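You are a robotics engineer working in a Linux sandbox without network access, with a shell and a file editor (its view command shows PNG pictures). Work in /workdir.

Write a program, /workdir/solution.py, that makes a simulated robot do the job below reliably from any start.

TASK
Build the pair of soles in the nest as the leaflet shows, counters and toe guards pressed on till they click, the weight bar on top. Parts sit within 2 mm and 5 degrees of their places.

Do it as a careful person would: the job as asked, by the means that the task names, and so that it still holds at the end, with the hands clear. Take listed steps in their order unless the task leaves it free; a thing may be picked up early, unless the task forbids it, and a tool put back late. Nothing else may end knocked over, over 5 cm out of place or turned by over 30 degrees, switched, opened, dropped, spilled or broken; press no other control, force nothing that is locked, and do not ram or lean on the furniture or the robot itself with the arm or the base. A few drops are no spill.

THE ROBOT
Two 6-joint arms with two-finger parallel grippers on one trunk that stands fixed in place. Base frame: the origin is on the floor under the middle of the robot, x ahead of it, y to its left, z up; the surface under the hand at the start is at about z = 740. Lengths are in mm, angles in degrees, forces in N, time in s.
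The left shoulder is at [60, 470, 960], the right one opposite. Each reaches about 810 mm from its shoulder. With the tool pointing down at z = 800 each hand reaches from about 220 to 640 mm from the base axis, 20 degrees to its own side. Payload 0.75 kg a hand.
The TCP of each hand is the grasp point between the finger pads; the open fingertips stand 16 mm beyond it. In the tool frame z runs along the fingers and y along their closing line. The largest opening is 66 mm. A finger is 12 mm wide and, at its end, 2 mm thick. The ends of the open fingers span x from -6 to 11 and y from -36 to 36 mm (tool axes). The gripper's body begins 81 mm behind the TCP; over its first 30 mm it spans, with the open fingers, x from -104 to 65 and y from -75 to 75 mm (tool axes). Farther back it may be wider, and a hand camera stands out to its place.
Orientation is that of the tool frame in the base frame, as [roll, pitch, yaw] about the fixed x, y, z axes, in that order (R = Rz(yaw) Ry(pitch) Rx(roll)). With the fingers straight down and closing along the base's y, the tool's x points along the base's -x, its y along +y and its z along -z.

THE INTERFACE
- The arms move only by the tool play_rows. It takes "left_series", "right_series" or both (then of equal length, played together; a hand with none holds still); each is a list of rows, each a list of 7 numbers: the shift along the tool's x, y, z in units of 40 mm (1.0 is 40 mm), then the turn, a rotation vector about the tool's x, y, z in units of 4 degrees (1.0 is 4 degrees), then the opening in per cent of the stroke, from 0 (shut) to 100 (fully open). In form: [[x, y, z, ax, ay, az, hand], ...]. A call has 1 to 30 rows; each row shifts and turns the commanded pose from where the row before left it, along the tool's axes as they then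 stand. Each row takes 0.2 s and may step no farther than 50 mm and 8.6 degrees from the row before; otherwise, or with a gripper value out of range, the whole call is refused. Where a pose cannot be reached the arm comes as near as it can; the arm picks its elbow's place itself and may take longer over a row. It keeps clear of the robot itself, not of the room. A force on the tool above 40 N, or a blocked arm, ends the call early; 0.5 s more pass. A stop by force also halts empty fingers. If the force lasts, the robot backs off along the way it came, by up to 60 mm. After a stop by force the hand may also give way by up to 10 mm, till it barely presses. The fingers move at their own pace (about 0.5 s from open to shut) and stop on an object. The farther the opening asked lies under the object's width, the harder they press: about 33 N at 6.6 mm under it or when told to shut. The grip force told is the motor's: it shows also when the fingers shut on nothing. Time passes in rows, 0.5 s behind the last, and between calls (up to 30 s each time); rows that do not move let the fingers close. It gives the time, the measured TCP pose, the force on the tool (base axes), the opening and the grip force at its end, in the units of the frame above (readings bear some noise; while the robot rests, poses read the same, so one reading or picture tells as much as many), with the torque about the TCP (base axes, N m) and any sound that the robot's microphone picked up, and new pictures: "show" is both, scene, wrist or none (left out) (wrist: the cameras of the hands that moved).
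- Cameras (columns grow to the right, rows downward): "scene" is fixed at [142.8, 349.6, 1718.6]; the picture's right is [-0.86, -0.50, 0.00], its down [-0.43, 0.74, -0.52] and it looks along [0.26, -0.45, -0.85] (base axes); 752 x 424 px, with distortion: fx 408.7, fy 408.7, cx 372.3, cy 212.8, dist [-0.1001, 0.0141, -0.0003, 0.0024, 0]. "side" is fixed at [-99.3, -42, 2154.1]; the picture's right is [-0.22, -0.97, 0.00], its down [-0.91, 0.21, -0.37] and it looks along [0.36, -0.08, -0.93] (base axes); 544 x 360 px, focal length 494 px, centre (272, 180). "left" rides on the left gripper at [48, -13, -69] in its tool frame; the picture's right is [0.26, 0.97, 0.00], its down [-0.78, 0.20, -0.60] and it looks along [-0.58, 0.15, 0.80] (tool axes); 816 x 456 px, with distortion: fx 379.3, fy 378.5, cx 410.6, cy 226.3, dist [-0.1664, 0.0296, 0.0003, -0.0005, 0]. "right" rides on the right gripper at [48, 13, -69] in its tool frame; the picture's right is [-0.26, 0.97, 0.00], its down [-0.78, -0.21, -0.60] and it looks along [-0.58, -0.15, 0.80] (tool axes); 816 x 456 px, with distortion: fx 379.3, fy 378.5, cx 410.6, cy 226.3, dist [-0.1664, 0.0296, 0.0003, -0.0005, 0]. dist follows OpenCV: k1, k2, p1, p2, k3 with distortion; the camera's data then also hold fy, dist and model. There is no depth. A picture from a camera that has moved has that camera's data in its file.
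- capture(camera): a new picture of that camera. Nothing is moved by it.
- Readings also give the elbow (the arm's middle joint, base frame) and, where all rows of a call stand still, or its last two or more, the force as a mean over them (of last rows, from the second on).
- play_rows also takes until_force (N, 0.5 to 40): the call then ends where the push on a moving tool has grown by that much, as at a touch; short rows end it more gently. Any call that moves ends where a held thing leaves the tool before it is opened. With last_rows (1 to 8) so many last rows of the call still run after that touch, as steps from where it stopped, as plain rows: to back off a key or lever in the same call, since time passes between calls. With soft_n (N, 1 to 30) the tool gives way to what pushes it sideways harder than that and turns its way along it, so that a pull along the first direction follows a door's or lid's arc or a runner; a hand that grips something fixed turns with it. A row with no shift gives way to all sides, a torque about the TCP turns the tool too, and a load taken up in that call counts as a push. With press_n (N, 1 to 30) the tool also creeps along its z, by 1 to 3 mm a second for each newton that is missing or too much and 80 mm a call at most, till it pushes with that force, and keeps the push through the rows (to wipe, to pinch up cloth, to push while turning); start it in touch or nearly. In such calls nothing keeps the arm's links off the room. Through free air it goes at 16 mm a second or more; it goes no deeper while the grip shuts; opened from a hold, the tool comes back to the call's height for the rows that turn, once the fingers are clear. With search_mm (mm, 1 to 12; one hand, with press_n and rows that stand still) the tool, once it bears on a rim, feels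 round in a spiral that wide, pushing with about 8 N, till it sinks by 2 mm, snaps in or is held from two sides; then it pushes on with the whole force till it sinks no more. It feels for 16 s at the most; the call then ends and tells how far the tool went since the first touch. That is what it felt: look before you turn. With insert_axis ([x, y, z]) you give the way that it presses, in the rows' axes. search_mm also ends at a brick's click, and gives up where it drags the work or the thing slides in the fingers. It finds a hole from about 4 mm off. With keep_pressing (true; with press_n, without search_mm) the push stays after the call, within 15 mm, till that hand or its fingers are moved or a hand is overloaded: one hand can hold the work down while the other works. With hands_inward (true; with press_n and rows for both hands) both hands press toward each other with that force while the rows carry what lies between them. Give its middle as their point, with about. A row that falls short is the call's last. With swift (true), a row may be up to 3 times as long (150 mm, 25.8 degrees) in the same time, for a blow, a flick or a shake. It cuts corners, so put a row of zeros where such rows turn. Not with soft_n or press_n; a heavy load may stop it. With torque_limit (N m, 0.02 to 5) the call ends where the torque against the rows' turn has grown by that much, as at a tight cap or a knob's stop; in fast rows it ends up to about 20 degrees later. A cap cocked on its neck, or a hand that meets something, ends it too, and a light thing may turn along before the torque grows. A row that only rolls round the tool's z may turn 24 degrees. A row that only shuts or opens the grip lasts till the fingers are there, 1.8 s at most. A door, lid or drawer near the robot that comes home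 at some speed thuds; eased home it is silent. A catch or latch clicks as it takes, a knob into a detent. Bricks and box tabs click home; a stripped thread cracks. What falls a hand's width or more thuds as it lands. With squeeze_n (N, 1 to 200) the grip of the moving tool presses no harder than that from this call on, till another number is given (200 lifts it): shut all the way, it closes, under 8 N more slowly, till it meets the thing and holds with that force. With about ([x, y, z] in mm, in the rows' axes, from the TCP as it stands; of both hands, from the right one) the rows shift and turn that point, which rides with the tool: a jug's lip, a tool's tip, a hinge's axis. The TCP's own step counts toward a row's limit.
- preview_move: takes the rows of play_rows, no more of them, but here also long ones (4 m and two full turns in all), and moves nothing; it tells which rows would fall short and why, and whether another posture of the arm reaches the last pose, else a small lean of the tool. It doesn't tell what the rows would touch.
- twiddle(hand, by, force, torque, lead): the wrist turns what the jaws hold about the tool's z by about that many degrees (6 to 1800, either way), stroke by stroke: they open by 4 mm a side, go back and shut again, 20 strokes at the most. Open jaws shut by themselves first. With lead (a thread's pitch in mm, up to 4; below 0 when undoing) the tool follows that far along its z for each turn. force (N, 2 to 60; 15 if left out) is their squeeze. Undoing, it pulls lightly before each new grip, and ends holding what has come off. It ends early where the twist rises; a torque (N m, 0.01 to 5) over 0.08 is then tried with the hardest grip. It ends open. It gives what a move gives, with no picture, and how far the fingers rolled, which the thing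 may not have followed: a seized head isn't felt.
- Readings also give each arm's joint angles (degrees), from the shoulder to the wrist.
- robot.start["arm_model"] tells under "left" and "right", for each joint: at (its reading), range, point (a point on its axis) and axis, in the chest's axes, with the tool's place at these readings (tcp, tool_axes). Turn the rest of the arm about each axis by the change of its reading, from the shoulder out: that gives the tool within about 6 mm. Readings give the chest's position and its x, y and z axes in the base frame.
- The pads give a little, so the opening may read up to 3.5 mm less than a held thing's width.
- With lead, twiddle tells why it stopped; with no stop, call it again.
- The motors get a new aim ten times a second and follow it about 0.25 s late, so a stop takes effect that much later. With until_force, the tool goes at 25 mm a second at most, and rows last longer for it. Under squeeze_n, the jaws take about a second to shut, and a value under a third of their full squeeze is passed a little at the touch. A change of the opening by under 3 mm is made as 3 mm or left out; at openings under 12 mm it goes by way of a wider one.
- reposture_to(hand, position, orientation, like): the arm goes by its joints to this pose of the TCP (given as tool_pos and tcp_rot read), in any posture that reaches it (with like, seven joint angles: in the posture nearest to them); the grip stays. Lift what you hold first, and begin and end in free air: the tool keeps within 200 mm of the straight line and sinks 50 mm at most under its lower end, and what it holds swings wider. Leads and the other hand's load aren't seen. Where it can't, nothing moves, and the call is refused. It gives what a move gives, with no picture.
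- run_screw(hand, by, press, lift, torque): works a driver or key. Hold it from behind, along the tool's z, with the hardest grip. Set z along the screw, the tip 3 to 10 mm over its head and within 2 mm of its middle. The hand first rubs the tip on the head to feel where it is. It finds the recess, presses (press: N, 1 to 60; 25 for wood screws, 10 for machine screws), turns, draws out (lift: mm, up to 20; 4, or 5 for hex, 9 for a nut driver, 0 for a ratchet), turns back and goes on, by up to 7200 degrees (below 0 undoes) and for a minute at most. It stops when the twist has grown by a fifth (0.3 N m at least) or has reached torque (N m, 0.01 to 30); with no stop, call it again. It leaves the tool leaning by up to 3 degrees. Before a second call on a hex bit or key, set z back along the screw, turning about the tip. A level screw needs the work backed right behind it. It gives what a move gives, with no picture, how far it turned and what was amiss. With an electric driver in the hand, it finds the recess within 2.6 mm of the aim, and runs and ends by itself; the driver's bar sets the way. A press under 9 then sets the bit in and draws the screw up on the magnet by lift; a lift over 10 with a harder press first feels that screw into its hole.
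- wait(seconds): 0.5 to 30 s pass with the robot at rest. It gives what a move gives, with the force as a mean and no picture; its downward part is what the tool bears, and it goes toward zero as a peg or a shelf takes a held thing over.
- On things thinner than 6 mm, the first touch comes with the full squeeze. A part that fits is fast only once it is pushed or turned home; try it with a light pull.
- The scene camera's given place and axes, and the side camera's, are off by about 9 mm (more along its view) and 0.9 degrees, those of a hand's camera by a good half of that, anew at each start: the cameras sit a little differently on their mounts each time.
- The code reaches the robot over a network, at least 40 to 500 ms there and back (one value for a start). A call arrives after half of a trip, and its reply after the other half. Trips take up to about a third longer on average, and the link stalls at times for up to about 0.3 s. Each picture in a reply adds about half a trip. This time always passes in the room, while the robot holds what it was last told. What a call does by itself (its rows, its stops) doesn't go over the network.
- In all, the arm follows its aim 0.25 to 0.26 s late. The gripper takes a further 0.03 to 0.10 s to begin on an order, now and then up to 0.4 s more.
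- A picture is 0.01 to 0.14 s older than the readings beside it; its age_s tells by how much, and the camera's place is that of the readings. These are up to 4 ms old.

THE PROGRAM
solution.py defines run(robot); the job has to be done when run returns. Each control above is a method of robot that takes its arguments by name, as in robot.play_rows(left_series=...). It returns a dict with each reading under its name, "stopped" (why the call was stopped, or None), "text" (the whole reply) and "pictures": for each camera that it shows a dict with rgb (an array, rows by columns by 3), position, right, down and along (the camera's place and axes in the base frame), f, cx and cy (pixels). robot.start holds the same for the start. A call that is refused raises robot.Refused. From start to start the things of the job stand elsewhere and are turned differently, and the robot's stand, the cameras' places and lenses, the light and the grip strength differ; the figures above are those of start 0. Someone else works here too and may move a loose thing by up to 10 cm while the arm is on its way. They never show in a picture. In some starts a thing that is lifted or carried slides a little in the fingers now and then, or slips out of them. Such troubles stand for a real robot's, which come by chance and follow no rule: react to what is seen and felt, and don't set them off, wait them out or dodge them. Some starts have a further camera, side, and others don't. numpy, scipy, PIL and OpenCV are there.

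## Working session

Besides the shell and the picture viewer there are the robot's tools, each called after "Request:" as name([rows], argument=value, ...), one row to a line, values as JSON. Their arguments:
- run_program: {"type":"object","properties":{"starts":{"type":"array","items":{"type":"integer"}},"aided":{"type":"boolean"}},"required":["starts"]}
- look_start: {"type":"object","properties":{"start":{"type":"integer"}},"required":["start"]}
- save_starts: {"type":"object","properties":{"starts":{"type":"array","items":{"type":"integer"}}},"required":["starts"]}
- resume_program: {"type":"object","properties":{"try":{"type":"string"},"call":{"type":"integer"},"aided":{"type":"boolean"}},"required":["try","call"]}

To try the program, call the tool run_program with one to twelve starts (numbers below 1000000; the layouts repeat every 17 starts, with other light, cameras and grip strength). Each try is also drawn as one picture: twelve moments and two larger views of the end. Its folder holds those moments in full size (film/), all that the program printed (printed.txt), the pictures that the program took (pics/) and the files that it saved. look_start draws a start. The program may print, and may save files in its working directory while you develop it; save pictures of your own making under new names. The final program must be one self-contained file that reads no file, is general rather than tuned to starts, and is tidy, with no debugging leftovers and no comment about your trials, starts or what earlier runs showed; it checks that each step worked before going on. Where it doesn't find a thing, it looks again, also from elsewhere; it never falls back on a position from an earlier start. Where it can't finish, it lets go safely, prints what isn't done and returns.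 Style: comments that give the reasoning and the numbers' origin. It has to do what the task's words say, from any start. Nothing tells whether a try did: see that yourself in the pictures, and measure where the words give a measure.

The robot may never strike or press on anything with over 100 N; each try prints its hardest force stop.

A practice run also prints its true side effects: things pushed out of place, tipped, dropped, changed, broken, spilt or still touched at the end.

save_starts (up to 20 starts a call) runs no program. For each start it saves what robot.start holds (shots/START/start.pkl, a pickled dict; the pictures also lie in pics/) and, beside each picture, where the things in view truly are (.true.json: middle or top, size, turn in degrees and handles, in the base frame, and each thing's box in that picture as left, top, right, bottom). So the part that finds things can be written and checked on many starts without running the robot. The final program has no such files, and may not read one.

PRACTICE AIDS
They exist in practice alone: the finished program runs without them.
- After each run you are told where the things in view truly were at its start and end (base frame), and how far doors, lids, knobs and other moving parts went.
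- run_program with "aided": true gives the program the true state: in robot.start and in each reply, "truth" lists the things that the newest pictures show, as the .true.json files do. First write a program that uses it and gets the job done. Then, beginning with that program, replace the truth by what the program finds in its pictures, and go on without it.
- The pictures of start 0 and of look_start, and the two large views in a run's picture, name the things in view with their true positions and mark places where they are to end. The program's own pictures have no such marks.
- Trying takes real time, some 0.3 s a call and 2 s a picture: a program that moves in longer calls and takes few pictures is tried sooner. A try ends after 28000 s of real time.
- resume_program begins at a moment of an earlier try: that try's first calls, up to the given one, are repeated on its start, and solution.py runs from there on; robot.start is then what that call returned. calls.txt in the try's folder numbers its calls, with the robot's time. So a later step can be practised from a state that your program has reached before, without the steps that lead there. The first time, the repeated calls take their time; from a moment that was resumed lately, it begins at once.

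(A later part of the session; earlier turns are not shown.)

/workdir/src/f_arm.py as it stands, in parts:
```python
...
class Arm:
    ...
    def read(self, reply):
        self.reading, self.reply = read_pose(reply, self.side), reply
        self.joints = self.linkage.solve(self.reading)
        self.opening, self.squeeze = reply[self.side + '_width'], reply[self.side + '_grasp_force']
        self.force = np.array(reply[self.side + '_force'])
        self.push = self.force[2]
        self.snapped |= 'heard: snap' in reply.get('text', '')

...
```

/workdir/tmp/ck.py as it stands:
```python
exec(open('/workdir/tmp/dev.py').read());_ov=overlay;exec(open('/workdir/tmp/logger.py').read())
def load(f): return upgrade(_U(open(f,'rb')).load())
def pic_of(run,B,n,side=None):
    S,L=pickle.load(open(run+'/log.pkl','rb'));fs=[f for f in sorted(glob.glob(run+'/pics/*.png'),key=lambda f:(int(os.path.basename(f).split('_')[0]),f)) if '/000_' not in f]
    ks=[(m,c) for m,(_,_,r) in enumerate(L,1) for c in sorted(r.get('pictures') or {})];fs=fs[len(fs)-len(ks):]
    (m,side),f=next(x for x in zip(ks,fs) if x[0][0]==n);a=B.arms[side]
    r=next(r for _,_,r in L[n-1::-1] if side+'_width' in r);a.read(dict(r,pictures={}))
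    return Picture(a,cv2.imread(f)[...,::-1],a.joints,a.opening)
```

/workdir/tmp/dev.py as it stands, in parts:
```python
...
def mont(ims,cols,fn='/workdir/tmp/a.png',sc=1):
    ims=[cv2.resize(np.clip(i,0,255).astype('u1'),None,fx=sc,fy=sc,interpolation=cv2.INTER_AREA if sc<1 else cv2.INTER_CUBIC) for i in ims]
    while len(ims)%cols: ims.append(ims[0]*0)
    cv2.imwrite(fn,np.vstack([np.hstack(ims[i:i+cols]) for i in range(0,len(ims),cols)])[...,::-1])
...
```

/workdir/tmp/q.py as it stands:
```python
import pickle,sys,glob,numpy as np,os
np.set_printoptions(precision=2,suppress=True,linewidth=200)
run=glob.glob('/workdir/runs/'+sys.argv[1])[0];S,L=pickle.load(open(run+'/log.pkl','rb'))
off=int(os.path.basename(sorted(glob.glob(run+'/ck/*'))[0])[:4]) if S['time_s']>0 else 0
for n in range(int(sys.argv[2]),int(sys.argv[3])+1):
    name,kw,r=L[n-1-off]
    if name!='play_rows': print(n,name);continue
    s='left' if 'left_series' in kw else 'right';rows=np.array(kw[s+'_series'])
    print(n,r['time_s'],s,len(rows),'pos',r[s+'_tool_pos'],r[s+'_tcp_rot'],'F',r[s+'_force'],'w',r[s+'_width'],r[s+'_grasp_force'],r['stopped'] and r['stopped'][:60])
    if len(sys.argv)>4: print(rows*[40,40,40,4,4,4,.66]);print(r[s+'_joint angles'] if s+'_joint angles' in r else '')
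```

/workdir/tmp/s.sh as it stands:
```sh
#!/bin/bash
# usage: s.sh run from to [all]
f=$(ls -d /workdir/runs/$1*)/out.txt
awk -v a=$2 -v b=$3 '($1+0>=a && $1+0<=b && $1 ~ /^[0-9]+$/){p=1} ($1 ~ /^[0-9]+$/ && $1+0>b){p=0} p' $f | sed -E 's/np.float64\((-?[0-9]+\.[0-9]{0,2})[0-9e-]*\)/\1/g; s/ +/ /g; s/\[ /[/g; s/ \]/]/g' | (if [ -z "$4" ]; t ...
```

```bash
cd /workdir; bash tmp/s.sh 031_start24 346 380 all; python tmp/q.py 031_start24 350 356; ls runs/031_start24/o | awk '$0>"0345" && $0<"0400"' | tr '\n' ' '; ls runs/025_start20/o | awk '$0>"0500" && $0<"0530"' | tr '\n' ' '; cat > tmp/v1.py <<'E'
exec(open('/workdir/tmp/ck.py').read())
import os
def last_before(run,n): return cv2.imread(sorted(f for f in glob.glob(run+'/o/*.jpg') if int(os.path.basename(f)[:4])<=n)[-1])[...,::-1]
ims=[last_before('/workdir/runs/031_start24',n) for n in (349,358,374,377)]+[last_before('/workdir/runs/025_start20',n) for n in (518,522)]
mont(ims,2)
E
python tmp/v1.py
```

```text
 346 844 after (80, 80) [0.1 -0.21] [-0.01 -0.01 -0.3 0.47 0.11 0.29] [426.44 -93.16 757.61]
 346 844 RESULT ball pad right True
 346 844 toe guard left [714.93 224. 740.15] cost 19.51 left -35.0
 348 856 view (37, 37) [-0.09 0.21 0.02 -0. 0. -0.16] [714.91 224.22 740.17]
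 349 858 view (47, 47) [0.59 -0.33 0.01 -0.01 -0. -0.35] [715.37 223.73 740.17]
 349 858 servo [0.42 2.97] 3.02 0.46 0.13
 350 860 servo [-0.49 -0.07] 0.49 -0.75 0.18
 352 863 grip 3.1 3.4 28.8 [-0.97 0.68 -0.62] 0.2
 ## stopped stopped in row 7 (left hand): the held thing left the tool; the commanded pose is now the measured one
 354 866 SETBACK stopped in row 7 (left hand): the held thing left the tool; the commanded pose is now the measured one
 358 878 hunt left toe guard 3 False
 361 889 hunt left toe guard 3 False
 373 926 hunt left toe guard 12 [656.05 215.37 753.82]
 373 926 toe guard left [656.05 215.37 753.82] cost 27.64 left 0.0
 373 926 carry left toe guard [656.05 215.37 753.82] left [260. 120. 740.] -90.0
 374 942 view (1, 37) [0. 0. 0. 0. 0. 0.] [656.05 215.37 753.82]
 377 954 hunt left toe guard 3 False
 380 964 hunt left toe guard 3 False
350 859.5 left 4 pos [707.1, 256.1, 781.2] [174.0, 32.7, 131.1] F [10.9, -2.5, -0.2] w 16.0 0.1 None
351 861.5 left 6 pos [705.2, 256.6, 764.4] [175.2, 32.8, 131.7] F [9.7, -3.1, -1.1] w 16.0 0.0 None
352 862.6 left 1 pos [705.5, 256.7, 764.4] [175.1, 32.8, 131.6] F [3.8, -0.7, 0.2] w 3.1 28.8 None
353 863.9 left 3 pos [701.5, 258.4, 779.8] [175.7, 32.1, 132.4] F [13.4, -2.1, -1.2] w 3.1 28.9 None
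354 866.4 left 19 pos [593.3, 160.1, 844.8] [174.7, 34.0, 138.0] F [-5.9, 3.5, -1.1] w 0.0 22.0 stopped in row 7 (left hand): the held thing left the tool; 
355 867.3 left 1 pos [593.4, 160.0, 845.0] [174.7, 34.0, 138.0] F [-5.7, 3.5, -1.1] w 0.0 22.8 None
356 869.6 left 8 pos [545.0, 163.3, 849.2] [175.0, 24.2, 140.2] F [6.3, -4.2, -0.2] w 65.9 0.1 None
0346.jpg 0348.jpg 0349.jpg 0358.jpg 0361.jpg 0373.jpg 0374.jpg 0377.jpg 0380.jpg 0392.jpg 0393.jpg 0396.jpg 0399.jpg 0502.jpg 0505.jpg 0518.jpg 0522.jpg 
```

View /workdir/tmp/a.png

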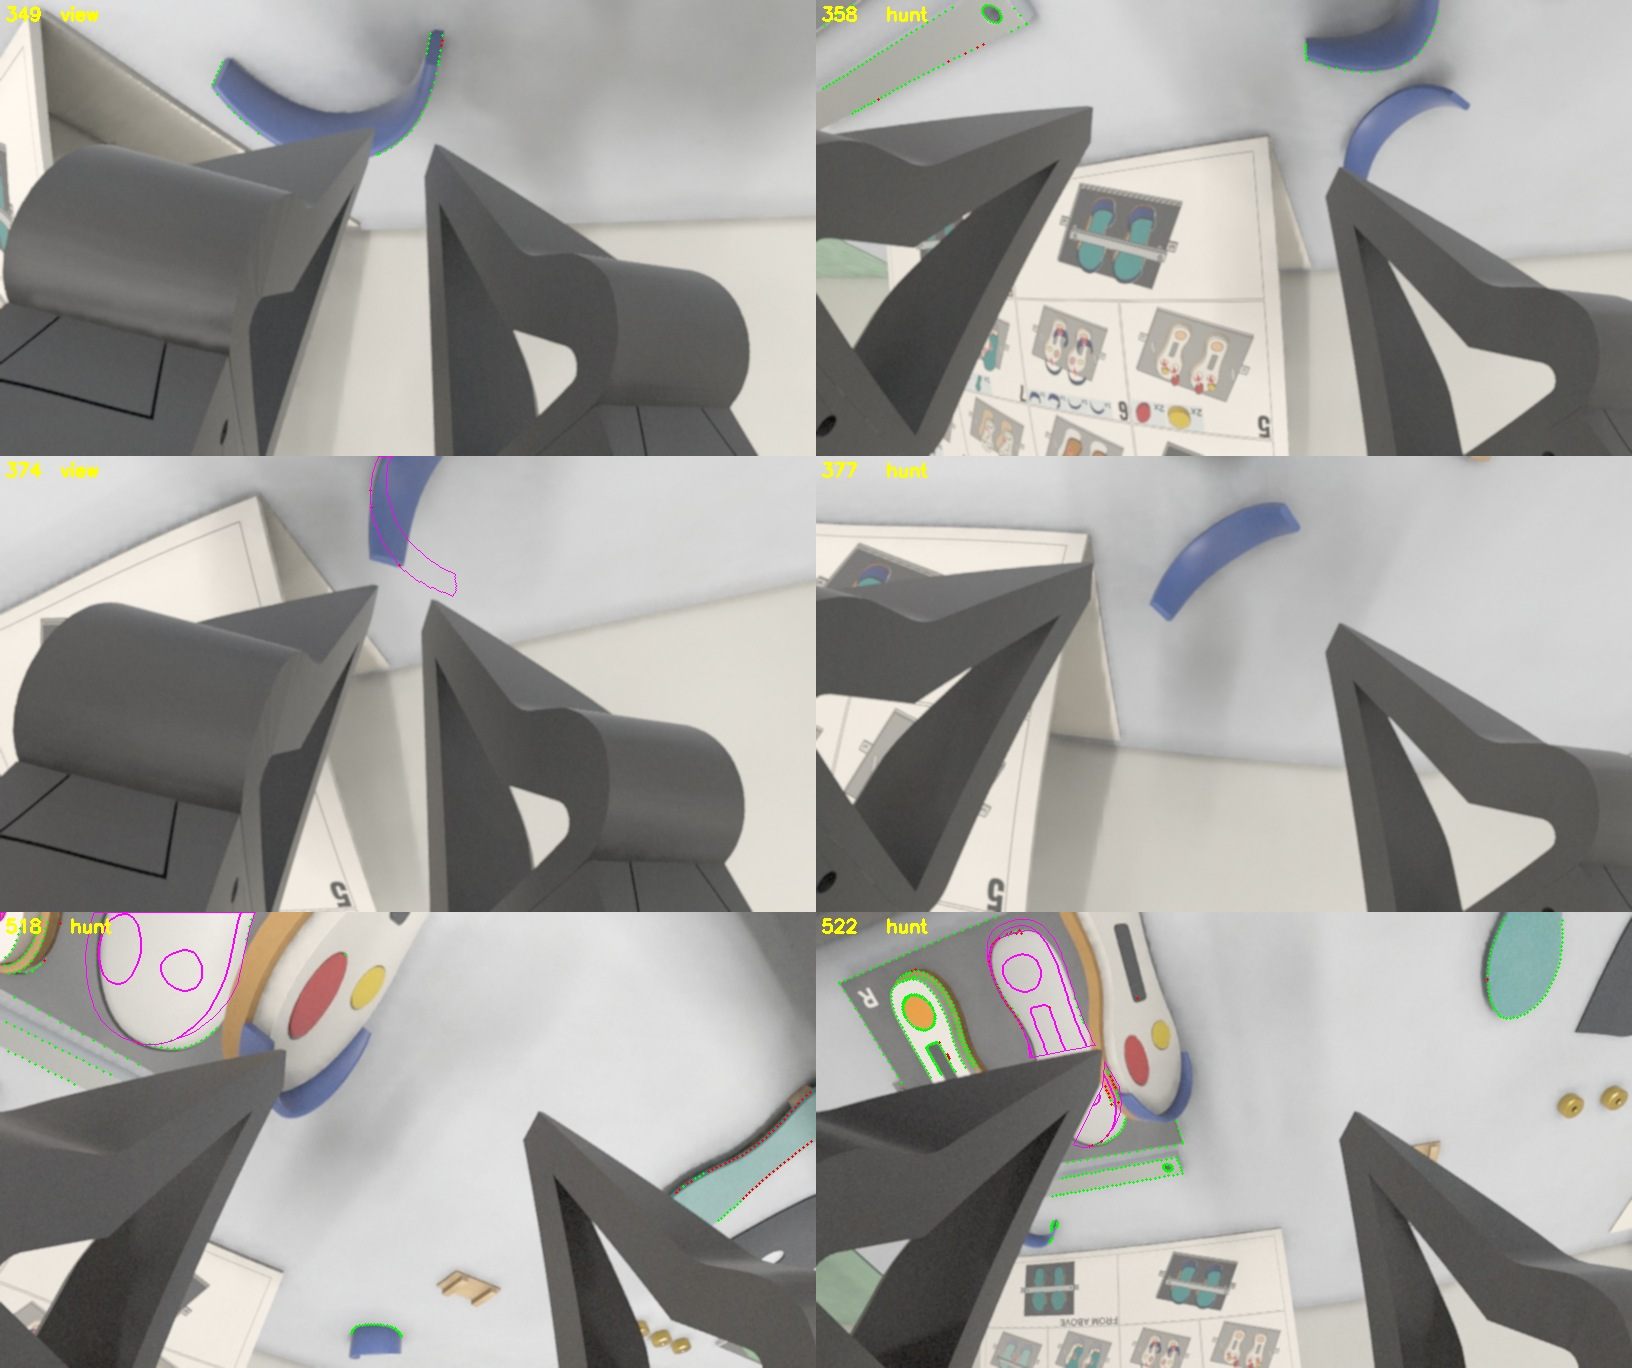

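```bash
cd /workdir; bash tmp/s.sh 031_start28 405 414 all;  bash tmp/s.sh 031_start28 447 475 all; bash tmp/s.sh 031_start28 695 790 | head -60; python tmp/q.py 031_start28 448 456
```

```text
 405 1006 held (29, 38) [0.06 0.11 0.01 0.05 -0.08 0.17] 3.4 [0.84 0.77 -1.29 -0.01 -0.01 0.01]
 405 1006 down [1.94 0.96] 6.1 [-0.24 -1.81 0.82 -0.15 -0.13 -0.19]
 406 1008 dip 0.97 2.4
 407 1010 dip 1.07 1.9
 408 1011 dip 0.97 3.4
 409 1013 dip 0.87 2.8
 410 1014 dip 0.87 3.8
 411 1015 press 0 14 [1.4 -6. 14.3] [240.32 -28.47 792.11] [-0.91 0.02 -0.01] False
 ## heard: snap
 412 1016 let go [1.47 -0.39] [-0.32 -1.36 -0.54 -0.24 -0.08 -0.11]
 413 1018 SETBACK the arm fell short
 447 1095 after (125, 169) [0.64 0.14] [0.25 0.36 -0.11 -0.43 -0.16 0.4] [255.03 -106.28 757.95]
 447 1095 RESULT heel counter right True
 447 1095 insole left [289.95 365.88 749.19] cost 1.3 left 0.0
 450 1107 view (79, 80) [-0.25 -0.35 0.04 -0.07 0.03 0.04] [289.69 365.54 749.22]
 451 1109 view (82, 83) [-0.03 -0.22 0.04 -0.17 0.02 -0.07] [289.66 365.32 749.26]
 451 1109 servo [-8.46 0.89] 8.55 -12.9 0.81
 452 1112 servo [-8.09 2.58] 8.75 -10.78 0.9
 453 1114 servo [-7.75 3.19] 8.64 -7.47 0.98
 454 1116 servo [-8.59 3.81] 9.57 -6.33 0.98
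 455 1118 servo [-7.54 3.5] 8.57 -5.94 0.98
 456 1120 servo [-7.07 3.5] 8.14 -4.61 0.98
 457 1122 servo [-7.27 3.29] 8.28 -4.11 0.98
 458 1124 servo [-8.55 4.04] 9.75 -4.84 1.07
 459 1127 servo [-8.47 5.17] 10.21 -4.93 1.07
 460 1129 servo [-9. 5.56] 10.78 -3.81 1.07
 461 1131 servo [-8.19 5.23] 9.92 -4.14 1.07
 462 1134 servo [-9.88 4.7] 11.16 -4.18 0.98
 463 1136 servo [-11.23 4.56] 12.39 -3.09 1.24
 464 1138 servo [-10.94 4.9] 12.29 -2.65 0.97
 465 1140 servo [-9.08 4.93] 10.46 -3.72 1.07
 466 1142 servo [-8.64 5.86] 10.57 -3.67 1.16
 467 1144 servo [-9.41 5.01] 10.79 -3.57 0.98
 468 1147 servo [-8.41 5.56] 10.21 -4.28 1.16
 469 1149 servo [-9.25 4.83] 10.57 -3.47 1.16
 470 1151 servo [-10.32 5.79] 11.97 -3.8 1.25
 471 1153 SETBACK the hand does not settle
 471 1153 insole left [289.66 365.32 749.26] cost 1.37 left 0.0
 473 1161 view (91, 91) [0.55 0.19 0.01 -0.01 -0.01 -0.07] [290.21 365.5 749.28]
 474 1164 view (90, 90) [0.27 -0.12 0. -0.02 -0.02 0.05] [290.48 365.37 749.28]
 474 1164 servo [-11.01 5.5] 12.44 -3.23 1.28
 475 1166 servo [-11.47 5.77] 12.97 -3.14 1.11
 700 1697 SETBACK the hand does not settle
 700 1697 insole left [290.81 365.39 749.39] cost 9.31 left 0.0
 701 1699 SETBACK the arm fell short
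 701 1699 insole left [290.81 365.39 749.39] cost 9.37 left 0.0
 702 1703 view (73, 73) [-0.85 -0.09 0.01 0. -0. -0.05] [289.96 365.32 749.4]
 703 1706 view (76, 76) [-0.03 -0.14 0. -0. -0. -0.04] [289.93 365.17 749.4]
 710 1719 grip 41.2 40.3 13.4 [0.97 -0.07 0.62] 2.8
 712 1724 held (67, 67) [0.24 0.01 -0.01 -0.24 -0.36 0.16] 41.2 [0.02 -0.06 -0.05 -0.02 -0.02 0.01]
 720 1739 held (66, 67) [0.12 0. -0.07 -0.02 0.01 -0.08] 40.9 [-0.11 -0. 0.07 0.02 -0.01 -0.04]
 722 1741 held (66, 67) [0.02 0.02 -0.03 -0.05 0.01 -0.01] 40.9 [-0.12 0.01 0.3 0.01 -0.01 0.]
 725 1747 held (38, 47) [0.01 -0.08 0.32 -0.09 -2.51 -0.2] 40.9 [0.06 -0.03 0.17 0.01 0.07 -0.02]
 725 1747 down [1.74 9.59] 1.2 [1.38 -0.87 5.06 -0.33 -2.71 0.02]
 725 1747 held (53, 54) [0.17 -0.06 0.21 0.65 -0.51 -0.1] 40.9 [0.02 -0.02 0.22 0.02 0.05 -0.01]
 728 1751 held (64, 66) [-0.38 -0.02 0.1 -0.87 0.35 -0.03] 40.9 [-0.24 0.06 0.19 0.07 -0.04 -0.02]
 729 1753 let go [0.93 0.67] [0.1 -0.6 0.09 -1.03 0.03 0.19]
 730 1754 opened [1.83 0.05 0.38]
 733 1764 after (200, 221) [0.71 0.08] [0.25 -0.41 -0.49 -0.11 0.33 0.15] [325.7 -5.51 765.46]
 733 1764 RESULT insole left True
 733 1764 insole right [317.65 -469.85 748.23] cost 0.75 right 10.0
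 735 1772 view (104, 105) [0.76 0.01 0.02 0.12 -0.02 0.49] [318.41 -469.81 748.25]
 736 1774 view (93, 101) [0.27 0.16 0.01 0.22 -0.04 0.08] [318.68 -469.64 748.25]
 739 1779 grip 40.9 40.3 12.4 [-0.41 -0.48 -0.68] -1.1
 741 1785 held (68, 68) [-0.09 -0.02 0.7 1.98 -0.13 0.18] 40.9 [0.41 -0.25 -0.21 0.06 0.04 0.06]
 746 1793 held (68, 68) [-0.11 0.05 0.31 0.09 0.1 -0.02] 40.9 [0.14 -0.02 -0.19 0. 0.05 0.01]
 748 1797 held (66, 68) [-0.48 0.17 -0.15 -0.46 1.84 0.33] 40.9 [0.11 0.13 0.17 0.06 0.03 0.]
 748 1797 down [0.32 5.81] 1.4 [-0.12 0.05 2.85 -0.46 1.75 -0.15]
 748 1797 held (65, 67) [-0.09 0.04 -0.04 -0.17 -0.02 0.04] 40.9 [0.07 0.1 0.17 0.05 0.02 0.]
 751 1801 held (67, 67) [0.12 0.06 0.09 0.09 0.07 -0.05] 40.9 [0.11 0.04 0.1 0.06 0.03 0.01]
 754 1806 let go [0.38 0.89] [0.04 -0.06 0.62 0.04 0.16 -0.19]
 755 1808 opened [0.22 -0.13 -1.43]
 758 1818 after (204, 216) [0.71 -0.01] [-0.32 -0.5 -0.19 -0.01 -0.11 -0.08] [324.4 -105.51 765.78]
 758 1818 RESULT insole right True
 758 1818 weight bar None [474.91 -53.75 739.61] cost 4.54 right -20.0
 759 1822 view (75, 90) [0.34 0.11 -0.02 -0. 0. -0.09] [475.25 -53.64 739.59]
 760 1824 view (29, 49) [-0.33 -0.14 0.02 -0. -0. -0.4] [474.92 -53.78 739.62]
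 763 1830 grip 21.7 22.0 31.5 [0.52 -0.62 -0.46] -0.2
 763 1830 slide [0. -130. 2.] 562.97 484.69
 764 1836 lifted [473.42 -182.38 829.91] [-0.23 -0.52 -1.12 -0.44 0.31 0.43] [-0.06 -0.8 -0.66 -0.07 -0.01 0.37] [5.2, 2.4, -4.3]
 765 1840 held (22, 23) [-0.04 0. -0.24 0.24 0.76 0.6] 21.7 [-0.08 -0.23 0.1 -0.02 -0.02 0.02]
 770 1848 held (22, 23) [0.05 -0. -0.16 -0.88 0.57 -0.31] 21.7 [-0.14 -0.06 -0.05 -0.02 -0. -0.02]
 772 1850 held (22, 23) [-0. -0. -0.1 -0.13 0.25 -0.07] 21.7 [-0.04 -0.09 0.25 -0.05 0.04 -0.01]
 775 1856 held (21, 22) [0.02 -0. -0.06 -0.03 0.16 -0.18] 21.7 [0.11 -0.08 -0.13 0.04 0.04 0.02]
 775 1856 down [1.31 0.39] -2.9 [0.07 1.06 0.29 0.03 0.15 -0.29]
 775 1856 let go [1.31 0.39] [0.07 1.06 0.29 0.03 0.15 -0.29]
 776 1858 opened [-0.37 0.03 0.6]
 779 1868 after (242, 252) [0.78 0.45] [0.08 0.64 -0.06 -0.14 -1.04 0.15] [325.27 -53.84 769.86]
 779 1868 RESULT weight bar None True
 780 1872 END None ['left insole']
cpu 191.83961626099997 sim 1872.4
448 1098.9 right 15 pos [320.3, -521.7, 997.1] [179.5, -1.1, 177.7] F [-5.1, 1.9, -3.6] w 65.4 0.0 None
449 1105.7 left 30 pos [269.8, 377.0, 804.6] [179.6, 0.1, -0.7] F [1.7, -0.6, 5.1] w 51.1 0.1 None
450 1106.6 left 1 pos [269.6, 376.6, 804.4] [179.6, 0.1, -0.7] F [2.0, 0.5, 2.7] w 51.1 0.0 None
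451 1109.0 left 7 pos [272.1, 370.7, 764.8] [179.5, -0.9, -0.7] F [-2.0, 2.2, -0.2] w 51.1 0.0 None
452 1111.5 left 7 pos [271.6, 369.1, 766.9] [179.4, -1.4, -1.2] F [2.2, -0.5, 0.2] w 51.1 0.1 None
453 1113.7 left 7 pos [271.2, 368.5, 770.2] [179.3, -1.6, -1.2] F [-0.2, 1.1, -0.1] w 51.1 0.1 None
454 1115.8 left 7 pos [271.9, 367.9, 771.3] [179.3, -2.1, -1.0] F [-1.3, 2.2, 1.1] w 51.1 0.1 None
455 1118.0 left 7 pos [270.9, 368.2, 771.7] [179.3, -1.9, -1.2] F [-0.9, -0.1, 0.8] w 51.1 0.0 None
456 1120.2 left 7 pos [270.4, 368.2, 773.0] [179.3, -2.0, -1.2] F [-2.4, 2.4, -0.3] w 51.1 0.0 None
```

```bash
cd /workdir; bash tmp/s.sh 031_start18 104 130 all | cut -c1-110;  bash tmp/s.sh 031_start18 519 700 | cut -c1-140; bash tmp/s.sh 031_start32 501 512 all
```

```text
 104 299 servo [1.23 0.38] 1.33 1.03 0.09
 106 303 grip 41.8 41.8 14.7 [-0.57 -0.32 -0.75] 1.8
 108 308 held (175, 175) [0.74 -0.21 0.02 -0.07 -0.52 -0.53] 41.8 [0.15 0.04 0.16 0.09 -0.02 -0.02]
 108 308 servo [-1.56 -4.93] 5.98 5.23 1.53
 109 310 servo [-0.7 -0.65] 1.04 -0.31 0.5
 110 312 servo [0.8 0.64] 1.39 -2.1 0.87
 111 314 servo [1.37 -1.48] 2.29 -3.57 0.7
 112 316 servo [0.92 -1.35] 1.75 -1.39 0.23
 113 317 servo [-0.55 0.57] 0.85 -1.74 1.68
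 114 319 servo [-0.72 0.53] 0.96 0.44 1.95
 115 320 servo [-1.17 0.31] 1.27 0.32 2.25
 116 322 servo [0.09 0.97] 1.03 0.23 1.04
 117 323 servo [0.1 -0.56] 0.73 -1.5 0.92
 118 324 servo [-0.36 -0.55] 0.98 -2.34 1.27
 119 326 servo [1.79 -1.73] 2.72 -2.09 0.91
 120 328 servo [1.17 -1.39] 2.04 -3.06 0.85
 121 330 servo [0.48 -0.75] 1.12 -1.83 0.3
 122 332 servo [0.22 1.] 1.13 -2.31 0.71
 123 334 servo [0.9 -1.79] 2.21 -2.15 0.29
 124 336 servo [1.01 -1.17] 1.65 -0.38 0.15
 125 337 servo [-0.24 -1.57] 1.67 -0.96 0.6
 126 339 servo [-0.37 -0.05] 0.47 -2.11 0.95
 127 341 servo [1.29 -2.18] 2.88 -1.33 0.79
 128 342 SETBACK the hand does not settle
 519 1125 after (138, 164) [1.61 -0.16] [-0.18 0.59 -0.33 0.28 0.15 1.46] [254.51 -155. 757.58]
 519 1125 RESULT heel counter right True
 519 1125 insole left [307.75 301.34 749.63] cost 5.36 left -28.0
 521 1132 view (81, 81) [-0. 0.2 -0. 0.01 -0. -0.12] [307.76 301.54 749.63]
 522 1134 SETBACK the arm fell short
 522 1134 insole left [307.76 301.54 749.63] cost 6.76 left 0.0
 524 1142 view (73, 74) [-0.57 -0.21 0.01 -0.01 0. -0.03] [307.18 301.35 749.63]
 525 1144 view (76, 77) [0.29 0.23 -0.01 -0. -0. 0.06] [307.48 301.57 749.63]
 529 1151 grip 41.0 40.3 15.0 [0.31 0.58 0.55] 1.2
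 531 1156 held (65, 67) [-0.07 -0.38 -0.06 -0.65 0.15 -0.65] 40.7 [-0.19 -0.68 -0.13 0.04 -0.07 0.]
 533 1158 held (64, 67) [0.01 0.03 0.02 -0.16 0.03 -0.01] 40.7 [-0.14 0.18 0.18 0. -0.05 -0.]
 538 1164 held (65, 67) [0.19 -0.09 -0.04 0.09 0.1 -0.08] 40.7 [-0.25 -0.11 0.2 0.02 -0.02 -0.02]
 540 1166 held (65, 67) [-0.08 0.02 -0.03 -0.07 0.02 -0.] 40.7 [-0.08 -0.01 0.07 -0.04 -0.04 -0.01]
 543 1170 held (63, 67) [-0.16 0.08 0.11 0.19 -0.19 0.07] 40.7 [0.09 0.02 0.26 -0. -0.01 0.03]
 543 1170 down [1.07 4.87] -0.9 [0.56 -0.44 4.4 0.07 -0.28 0.26]
 543 1170 held (63, 67) [-0.01 0. 0.06 0.06 -0.03 0.02] 40.7 [0.03 0.03 0.31 -0.01 -0.02 0.01]
 546 1174 held (62, 67) [0.1 0.01 0.04 -0.03 -0.06 -0.05] 40.7 [0.08 -0.23 0.05 -0.01 -0.07 -0.03]
 548 1176 held (67, 69) [-0.15 0.13 0.22 0.01 -0.33 0.16] 41.0 [-0.25 -0.15 0.45 0.01 -0.05 -0.02]
 553 1182 held (59, 67) [0.16 -0.11 0.14 -0.49 -1.21 -0.16] 40.7 [-0.3 -0.04 0.18 -0.05 -0.04 -0.01]
 561 1196 held (68, 69) [-0.18 -0.15 0.32 -0.64 -1.77 0.12] 41.0 [-0.24 0.63 0.55 0.02 -0.09 -0.18]
 567 1206 let go [1.54 -0.19] [-0.19 1.22 -0.48 0.05 0.17 -0.19]
 568 1207 opened [-1.3 1.84 -2.41]
 572 1224 after (213, 232) [3. -0.01] [-0.85 1.67 -0.57 0.28 -0.31 0.73] [322.26 -51.04 765.29]
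 572 1224 RESULT insole left False
 572 1224 insole left [322.26 -51.04 765.29] cost 0.0 right 0.0
 573 1227 view (83, 99) [0.23 -0.12 0.02 -0. 0.13 0.14] [322.49 -51.15 765.31]
 574 1229 view (94, 100) [0.25 0.09 0.04 -0.1 0.08 -0.06] [322.74 -51.05 765.35]
 577 1234 grip 41.4 40.3 13.3 [0.36 -1.23 -1.77] -0.1
 578 1234 held (70, 75) [-0.43 -0.12 0.16 -0.07 0.21 -0.29] 41.4 [0.05 -0.09 0.1 0.04 -0.07 -0.01]
 595 1258 held (76, 79) [0.28 -0.12 0.36 0.6 -0.51 -0.35] 41.4 [0.2 -0.27 0.24 -0. -0.07 -0.]
 604 1270 held (84, 89) [0.26 -0.14 0.39 -0.08 -1.17 -0.33] 41.4 [0.16 -0.24 0.39 0. -0.07 -0.02]
 608 1274 held (85, 89) [-0. -0.07 0.23 -0.1 -0.26 -0.2] 41.4 [0.1 -0.23 0.36 0.04 -0.04 0.01]
 611 1278 held (85, 89) [-0.06 -0.02 0.17 -0.1 -0.3 -0.09] 41.4 [0.06 -0.21 0.41 -0. -0.1 0.03]
 617 1286 opened [0.17 0.61 -3.19]
 620 1295 after (198, 218) [1.36 4.14] [0.48 -0.67 1.87 2.56 -0.78 0.37] [323.95 -52.93 767.73]
 620 1295 RESULT insole left False
 620 1295 insole left [323.95 -52.93 767.73] cost 0.0 right 0.0
 621 1299 view (65, 73) [-0.1 0.06 0.1 0.7 0.15 -0.04] [323.85 -52.88 767.82]
 622 1302 view (68, 76) [-0.15 0.07 0.1 0.31 0.03 -0.03] [323.7 -52.82 767.92]
 624 1305 grip 41.0 40.3 14.9 [0.3 0.73 0.76] 0.8
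 625 1305 held (48, 53) [0.84 -0.32 0.16 0.26 -0.12 -0.06] 41.0 [-0.41 0.34 -0.21 0.06 -0.04 0.01]
 633 1316 held (51, 54) [0.26 -0.22 0.38 0.28 -1.39 -0.15] 41.0 [-0.15 -0.07 0.23 0.02 -0.06 -0.04]
 637 1322 held (50, 54) [-0.25 -0.15 0.36 -0.32 -0.73 -0.34] 41.0 [0.06 -0.29 0.09 -0.06 -0.07 -0.01]
 640 1326 opened [-0.52 0.67 -0.4]
 643 1336 after (192, 220) [0.61 1.42] [-0.1 0.06 -0.1 -0.02 -0.91 -0.33] [323.43 -52.15 765.76]
 643 1336 RESULT insole left True
 643 1336 insole right [286.27 -524.96 749.05] cost 1.15 right 10.0
 644 1340 view (101, 101) [0.1 0.01 0.02 0. -0.02 -0.07] [286.37 -524.95 749.07]
 645 1342 view (99, 99) [0.11 -0.04 0.04 -0.01 0.01 0.05] [286.48 -524.99 749.11]
 652 1352 grip 41.0 40.3 12.8 [-0.86 0.79 -0.51] 0.0
 654 1358 held (52, 54) [-0.48 -0.15 0.23 0.25 -0.08 -0.4] 41.0 [0.22 -0.3 0.21 0.06 -0.06 -0.]
 659 1365 held (53, 53) [-0.01 0.01 0.11 -0.04 -0.01 0.05] 41.0 [0.05 -0.34 0.15 0.02 -0.09 -0.04]
 662 1370 held (57, 60) [-0.34 0.18 -0.45 -0.17 2.8 0.45] 41.0 [-0.12 -0.44 0.17 0.03 -0.08 -0.02]
 662 1370 down [1.22 8.89] 0.4 [0.27 0.51 4.37 -0.12 2.72 0.42]
 662 1370 held (58, 60) [0.05 0.01 -0.18 -0.05 -0. 0.03] 41.0 [-0.1 -0.39 0.18 0.03 -0.06 -0.02]
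 667 1377 held (50, 51) [0.04 0.04 0.04 -0.22 -1.12 0.15] 41.0 [0.15 -0.7 0.41 -0.12 -0.15 -0.07]
 668 1378 let go [1.55 3.19] [0.86 1.08 1.29 -0.02 -1.14 0.13]
 669 1380 opened [0.25 -0.09 -0.53]
 672 1389 after (204, 223) [1.04 0.18] [0.33 0.67 -0.04 0.07 0.13 -0.19] [325.44 -154.12 765.84]
 672 1389 RESULT insole right True
 672 1389 weight bar None [469.73 -83.85 739.62] cost 2.81 right -20.0
 673 1392 view (79, 88) [-0.09 -0.22 -0.01 0. 0. 0.12] [469.64 -84.06 739.61]
 674 1395 view (44, 47) [-0.24 -0.05 0.01 -0. -0. -0.33] [469.4 -84.11 739.62]
 677 1399 grip 21.7 22.0 29.7 [0.27 -1.19 -0.1] 3.3
 677 1399 slide [0. -90. 2.] 538.15 484.55
 678 1405 lifted [465.56 -177.12 825.09] [0.18 -1.9 -0.08 0.06 0.06 0.05] [0.05 -2.03 1.03 0.33 -0.27 -0.07] [-2.5, -0.7, -6.9]
 679 1408 held (21, 21) [0.03 0. -0.37 -0.21 1.29 0.11] 21.7 [0.39 -0.42 -0.27 -0.03 -0.02 -0.04]
 684 1414 held (20, 20) [-0.06 -0. -0.07 0.09 0.15 0.1] 21.7 [0.38 -0.26 -0.25 -0.06 -0.05 0.03]
 687 1420 held (22, 22) [-0.01 0. -0.09 -0.34 0.25 0.01] 21.7 [0.46 -0.07 -0.14 -0.03 0.07 0.01]
 687 1420 down [0.61 1.67] -1.5 [0.39 -0.35 0.08 -0.72 0.1 -0.05]
 687 1420 let go [0.61 1.67] [0.39 -0.35 0.08 -0.72 0.1 -0.05]
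 688 1421 opened [-0.25 -0.49 0.84]
 691 1430 after (249, 259) [0.3 -0.31] [0.28 0.01 -0.45 0.01 -0.59 -0.01] [323.56 -103.76 769.77]
 691 1430 RESULT weight bar None True
 692 1434 END None []
cpu 201.60354073599999 sim 1434.0
 501 1136 after (131, 169) [0.84 0.65] [0.54 -0.35 0.18 -0.78 -0.35 -0.3] [250.42 -152.91 758.08]
 501 1136 RESULT heel counter right True
 501 1136 insole left [286.14 331.19 749.47] cost 3.9 left -28.0
 503 1143 view (78, 78) [-0.68 0.64 -0.03 -0.09 0.01 -1.01] [285.38 331.73 749.45]
 504 1145 view (53, 54) [0.58 -0.23 -0.02 -0.06 -0.02 0.07] [285.99 331.57 749.42]
 504 1145 servo [-3.41 2.38] 4.46 2.72 1.14
 505 1147 servo [-3.92 2.53] 4.79 3.98 0.89
 506 1148 SETBACK the arm fell short
 506 1148 insole left [285.99 331.57 749.42] cost 5.96 left -28.0
 507 1150 view (84, 84) [-0. -0.04 -0.01 -0.06 0. -0.05] [285.99 331.53 749.42]
 508 1152 SETBACK the arm fell short
 508 1152 insole left [285.99 331.53 749.42] cost 6.3 left -10.0
 509 1155 view (78, 78) [-0.3 0.2 -0. -0.01 0. 0.09] [285.67 331.69 749.41]
 510 1157 view (79, 79) [-0.12 -0.26 -0.01 -0.04 0. -0.07] [285.58 331.41 749.41]
 510 1157 servo [2.53 -3.78] 4.67 -5.07 0.66
 511 1159 servo [1.69 -1.9] 2.57 -2.48 0.25
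 512 1162 servo [2.04 -2.2] 3.09 -1.68 0.25
```

```bash
cd /workdir && wc -l src/*.py && cat build.py && cat tmp/ed.py && ls runs | tail -15
```

```text
    84 src/a_geom.py
   154 src/b_shapes.py
   285 src/c_picture.py
    96 src/d_kin.py
   160 src/e_map.py
   278 src/f_arm.py
   180 src/g_find.py
    91 src/h_room.py
   289 src/i_bench.py
   201 src/j_grasp.py
   408 src/k_job.py
  2226 total
import sys,glob,re
s='\n'.join(open(f).read() for f in sorted(glob.glob('/workdir/src/[a-z]_*.py')))
if len(sys.argv)>1: s=s.replace('def run(robot)','def real_run(robot)')+open('/workdir/tmp/logger.py').read()+open(sys.argv[1]).read()
else: s=re.sub(r'(?m)^ *(note|checkpoint)\(.*\)\n','',s)
open('/workdir/solution.py','w').write(s)
compile(s,'solution.py','exec')
def sub(f,a,b,n=1):
    s=open('/workdir/src/'+f).read();assert s.count(a)>=1,(f,a);assert n!=1 or s.count(a)==1,(f,a,s.count(a));open('/workdir/src/'+f,'w').write(s.replace(a,b))
026_start26
027_start21
028_start19
029_start19
030_start19
031_start18
031_start22
031_start23
031_start24
031_start25
031_start28
031_start30
031_start32
031_start33
031_start34
```

```bash
cd /workdir && cat src/a_geom.py src/b_shapes.py
```

```text
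import contextlib
import itertools

import cv2
import numpy as np
from scipy.interpolate import CubicSpline
from scipy.spatial import cKDTree

# ---------------------------------------------------------------- geometry
# Poses are 4x4 matrices in mm. A twist is (shift, rotation vector in radians).

DEG = np.pi / 180
TABLE = 740.0
SIDES = {'left': 1, 'right': -1}  # sign of y on that side


def frame(turn=np.eye(3), at=(0, 0, 0)):
    pose = np.eye(4)
    pose[:3, :3], pose[:3, 3] = turn, at
    return pose


def rotation(vector):
    return cv2.Rodrigues(np.array(vector, float))[0]


def shift(x=0.0, y=0.0, z=0.0):
    return frame(at=(x, y, z))


def flat(x, y, z, yaw=0.0):
    return frame(rotation([0, 0, yaw]), (x, y, z))


def from_twist(twist):
    return frame(rotation(twist[3:]), twist[:3])


def to_twist(pose):
    turn = pose[:3, :3]
    sine = (turn - turn.T)[[2, 0, 1], [1, 2, 0]] / 2
    if np.trace(turn) > 2.9999:  # Rodrigues rounds tiny angles to zero
        return np.r_[pose[:3, 3], sine]
    return np.r_[pose[:3, 3], cv2.Rodrigues(turn.copy())[0].ravel()]


def inverse(pose):
    return frame(pose[:3, :3].T, -pose[:3, :3].T @ pose[:3, 3])


def apply(pose, points):
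    return np.asarray(points, float) @ pose[:3, :3].T + pose[:3, 3]


def adjoint(pose):
    """Carries a twist from the pose's own axes into its parent's."""
    turn = pose[:3, :3]
    return np.block([[turn, np.cross(pose[:3, 3], turn.T).T], [np.zeros((3, 3)), turn]])


def yaw_of(pose):
    return np.arctan2(pose[1, 0], pose[0, 0])


def tilt_of(pose):
    return np.arccos(min(1.0, abs(pose[2, 2])))


def wrap(angle, period=2 * np.pi):
    return (angle + period / 2) % period - period / 2


def norm(vectors):
    return np.linalg.norm(vectors, axis=-1)


def lift(points, z):
    return np.c_[points, np.broadcast_to(z, len(points))]


def spread(shift_mm, turn_deg):
    """Standard deviations of a twist."""
    return np.r_[np.broadcast_to(shift_mm, 3), np.broadcast_to(turn_deg, 3) * DEG]


# ---------------------------------------------------------------- shapes
# All sizes are measured on the parts from hand-camera pictures. A part's frame has its origin
# in the underside, x toward the toe. Soles are given for the right foot; the left is mirrored.

LAST = np.array([  # outline of the midsole, anticlockwise from the heel
    (-95.6, 1.1), (-93.0, -12.5), (-82.2, -21.2), (-68.5, -24.1), (-54.4, -24.4),
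    (-40.3, -24.3), (-26.3, -24.2), (-12.2, -24.9), (1.8, -26.4), (15.7, -28.7), (29.4, -32.0),
    (43.3, -34.2), (57.3, -33.4), (70.8, -29.3), (82.7, -22.0), (91.4, -11.0), (95.5, 2.4),
    (92.5, 15.9), (82.3, 25.4), (69.4, 31.0), (55.6, 33.7), (41.6, 33.8), (27.9, 30.8),
    (14.7, 25.7), (1.8, 20.2), (-12.0, 17.6), (-26.1, 17.7), (-39.9, 20.3), (-53.6, 23.7),
    (-67.6, 25.0), (-81.4, 22.8), (-92.6, 14.6)])
LAST_SPLINE = CubicSpline(np.arange(33), np.vstack([LAST, LAST[:1]]), bc_type='periodic')
POCKET_Y, PIN_Y, PIN_HEIGHT = 50.4, 112.0, 47.5
POCKET_FLOOR, POCKET_DEPTH, OUTSOLE_FLOOR = TABLE + 8.2, 3.6, 4.0
PLATE = POCKET_FLOOR + POCKET_DEPTH  # the nest's top
RECESS = {'heel cushion': (-68.3, 0.7), 'shank': (-13.4, -3.5),
          'ball pad': (50.5, 16.3), 'side pad': (41.4, -15.6)}
# Walls: x of their origin on the sole, their ends along the spline, their heights end to end.
WALLS = {'heel counter': (-70, (-5.01, 3.77), (15.1, 23.9, 30.25, 34.05, 32.0, 24.85, 15.2)),
         'toe guard': (80, (12.29, 19.25), (13.0, 17.2, 19.8, 21.1, 20.2, 17.05, 13.1))}


def period_of(kind):
    """The turn after which a thing looks the same; next to none for a round one."""
    return {'heel cushion': 1e-9, 'side pad': 1e-9, 'ball pad': np.pi, 'shank': np.pi,
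            'weight bar': np.pi}.get(kind, 2 * np.pi)


def last(offset, foot='right', at=np.arange(128) / 4):
    """The midsole's outline grown by offset, at the given places along the spline."""
    along = LAST_SPLINE(at, 1)
    outward = along[:, ::-1] * [1, -1] / norm(along)[:, None]
    return (LAST_SPLINE(at) + outward * np.reshape(offset, (-1, 1))) * [1, -SIDES[foot]]


def oval(a, b, count=40):
    angle = np.linspace(0, 2 * np.pi, count, endpoint=False)
    return np.c_[a * np.cos(angle), b * np.sin(angle)]


def box(a, b, corner, step):
    """A rectangle of half sizes a, b with round corners and a point about every step mm."""
    centres = np.array([(1, 1), (-1, 1), (-1, -1), (1, -1), (1, 1)]) * [a - corner, b - corner]
    points = []
    for k in range(4):
        angle = (k + np.arange(4) / 3) * np.pi / 2
        arc = corner * np.c_[np.cos(angle), np.sin(angle)]
        count = int(norm(centres[k + 1] - centres[k]) / step) + 2
        points += [centres[k] + arc, np.linspace(*centres[k:k + 2], count)[1:-1] + arc[-1]]
    return np.vstack(points)


class Shape:
    """What is needed to draw a thing, to find its edges and to keep the hand off it.

    slices: level cuts (height, contours, whether it is the top face).
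    ribs: rows of cross-sections; the outermost point of each lies on the silhouette.
    rims: the edges of the top face.
    """

    def __init__(self, look, slices, ribs, rims=()):
        self.look, self.slices, self.ribs, self.rims = look, slices, ribs, rims
        self.cloud = np.vstack([lift(c, z) for z, contours, _ in slices for c in contours])
        self.height = self.cloud[:, 2].max()
        self.radius = norm(self.cloud[:, :2]).max()
        self.outline = lift(slices[0][1][0], 0)
        self.by_rims = len(rims) > 0
        rows = [rim[:, None] for rim in rims] or ribs
        most = max(row.shape[1] for row in rows)
        rows = [row[:, np.arange(most) % row.shape[1]] for row in rows]
        self.edge = np.concatenate(rows)
        along = np.concatenate([np.gradient(row, axis=0, edge_order=2) for row in rows])
        self.along = along / norm(along)[..., None]

    def squashed(self, hand, share):
        """The shape of a soft part that a hand presses to this share of its width.

        The fingers hide much of a small part's rim, so that one is known by its silhouette.
        """
        def press(points):
            across = hand[:points.shape[-1], 1]
            return points - ((points - hand[:len(across), 3]) @ across)[..., None] * across * (1 - share)

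        return Shape(self.look, [(z, [press(c) for c in contours], top)
                                 for z, contours, top in self.slices],
                     [press(rib) for rib in self.ribs],
                     [press(rim) for rim in self.rims if self.radius > 30])


def slab(look, outline, height, holes=(), floor=-1.0, by_rims=False):
    """An upright prism with holes that reach down to floor, or right through."""
    levels = np.linspace(0, height, int(height / 1.6) + 2)
    slices = [(z, [outline, *(holes if z > floor else ())], z == height) for z in levels]
    ribs = [np.stack([lift(c, 0), lift(c, height)], 1) for c in slices[0][1]]
    return Shape(look, slices, ribs, [lift(c, height) for c in (outline, *holes) if by_rims])


def midsole(foot):
    cuts = {'heel cushion': oval(15.6, 15.6), 'shank': box(26.7, 7.75, 3.5, 3),
            'ball pad': oval(18.6, 11.15), 'side pad': oval(11.15, 11.15)}
    holes = [(cuts[kind] + RECESS[kind]) * [1, -SIDES[foot]] for kind in cuts]
    return slab('white', last(0, foot), 14, holes, 6, by_rims=True)


def wall_point(kind, foot, along, across, z):
    """Points of a wall, from 0 to 1 along it and across it; z is a function of its height there."""
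    origin, ends, heights = WALLS[kind]
    height = CubicSpline(np.linspace(0, 1, len(heights)), heights)(along)
    return lift(last(1.2 + 3.4 * across, foot, np.interp(along, (0, 1), ends)) - [origin, 0],
                z(height))


def wall(kind, foot):
    """A heel counter or toe guard: 3.4 mm thick, round on top, 1.2 mm clear of the midsole.

    The inner face mirrors the table, so its lower edge can't be seen and is left out.
    """
    along = np.linspace(0, 1, 41)
    section = [(0, 1), (0.22, 0.25), (0.5, 0), (0.78, 0.25), (1, 1), (1, np.inf)]
    ribs = [np.stack([wall_point(kind, foot, along, across, lambda h: np.maximum(h - down, 0))
                      for across, down in section], 1)]
    ribs += [np.stack([wall_point(kind, foot, np.full(6, end), across,
                                  lambda h: np.linspace(1.5, h[0] - 2, 6)) for across in (0, 1)], 1)
             for end in (0, 1)]
    inner, top, outer = ribs[0][:, 0, :2], ribs[0][:, 2, 2], ribs[0][:, 4, :2]
    slices = [(z, [np.vstack([inner[top >= z], outer[top >= z][::-1]])], False)
              for z in np.linspace(0, top.max() - 0.4, int(top.max() / 1.2))]
    return Shape('blue', slices, ribs)


def nest():
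    pockets = [last(5.7, foot) + [0, POCKET_Y * y] for foot, y in SIDES.items()]
    plate = slab('plate', box(115, 129, 0.5, 8), POCKET_DEPTH, pockets)
    pins = [(z, [oval(3.5, 3.5, 10) + [0, y]], False)
            for y in (PIN_Y, -PIN_Y) for z in np.linspace(POCKET_DEPTH + 2, PIN_HEIGHT, 15)]
    return Shape('plate', plate.slices + pins, plate.ribs)


SHAPES = {
    'nest': nest(),
    'weight bar': slab('steel', box(11, 125, 0.5, 5), 12,
                       [oval(4.7, 4.7, 20) + [0, y] for y in (PIN_Y, -PIN_Y)], by_rims=True),
    'shank': slab('black', box(26, 7, 3, 2), 4),
    'heel cushion': slab('orange', oval(15, 15), 8, by_rims=True),
    'ball pad': slab('red', oval(18, 10.5), 8, by_rims=True),
    'side pad': slab('yellow', oval(10.5, 10.5), 8, by_rims=True),
}
for _foot in SIDES:
    SHAPES[_foot + ' outsole'] = slab('tan', last(4.6, _foot), 10, [last(0.7, _foot)],
                                      OUTSOLE_FLOOR, by_rims=True)
    SHAPES[_foot + ' midsole'] = midsole(_foot)
    SHAPES[_foot + ' insole'] = slab('teal', last(-0.35, _foot), 4, by_rims=True)
    SHAPES.update({f'{_foot} {kind}': wall(kind, _foot) for kind in WALLS})
```

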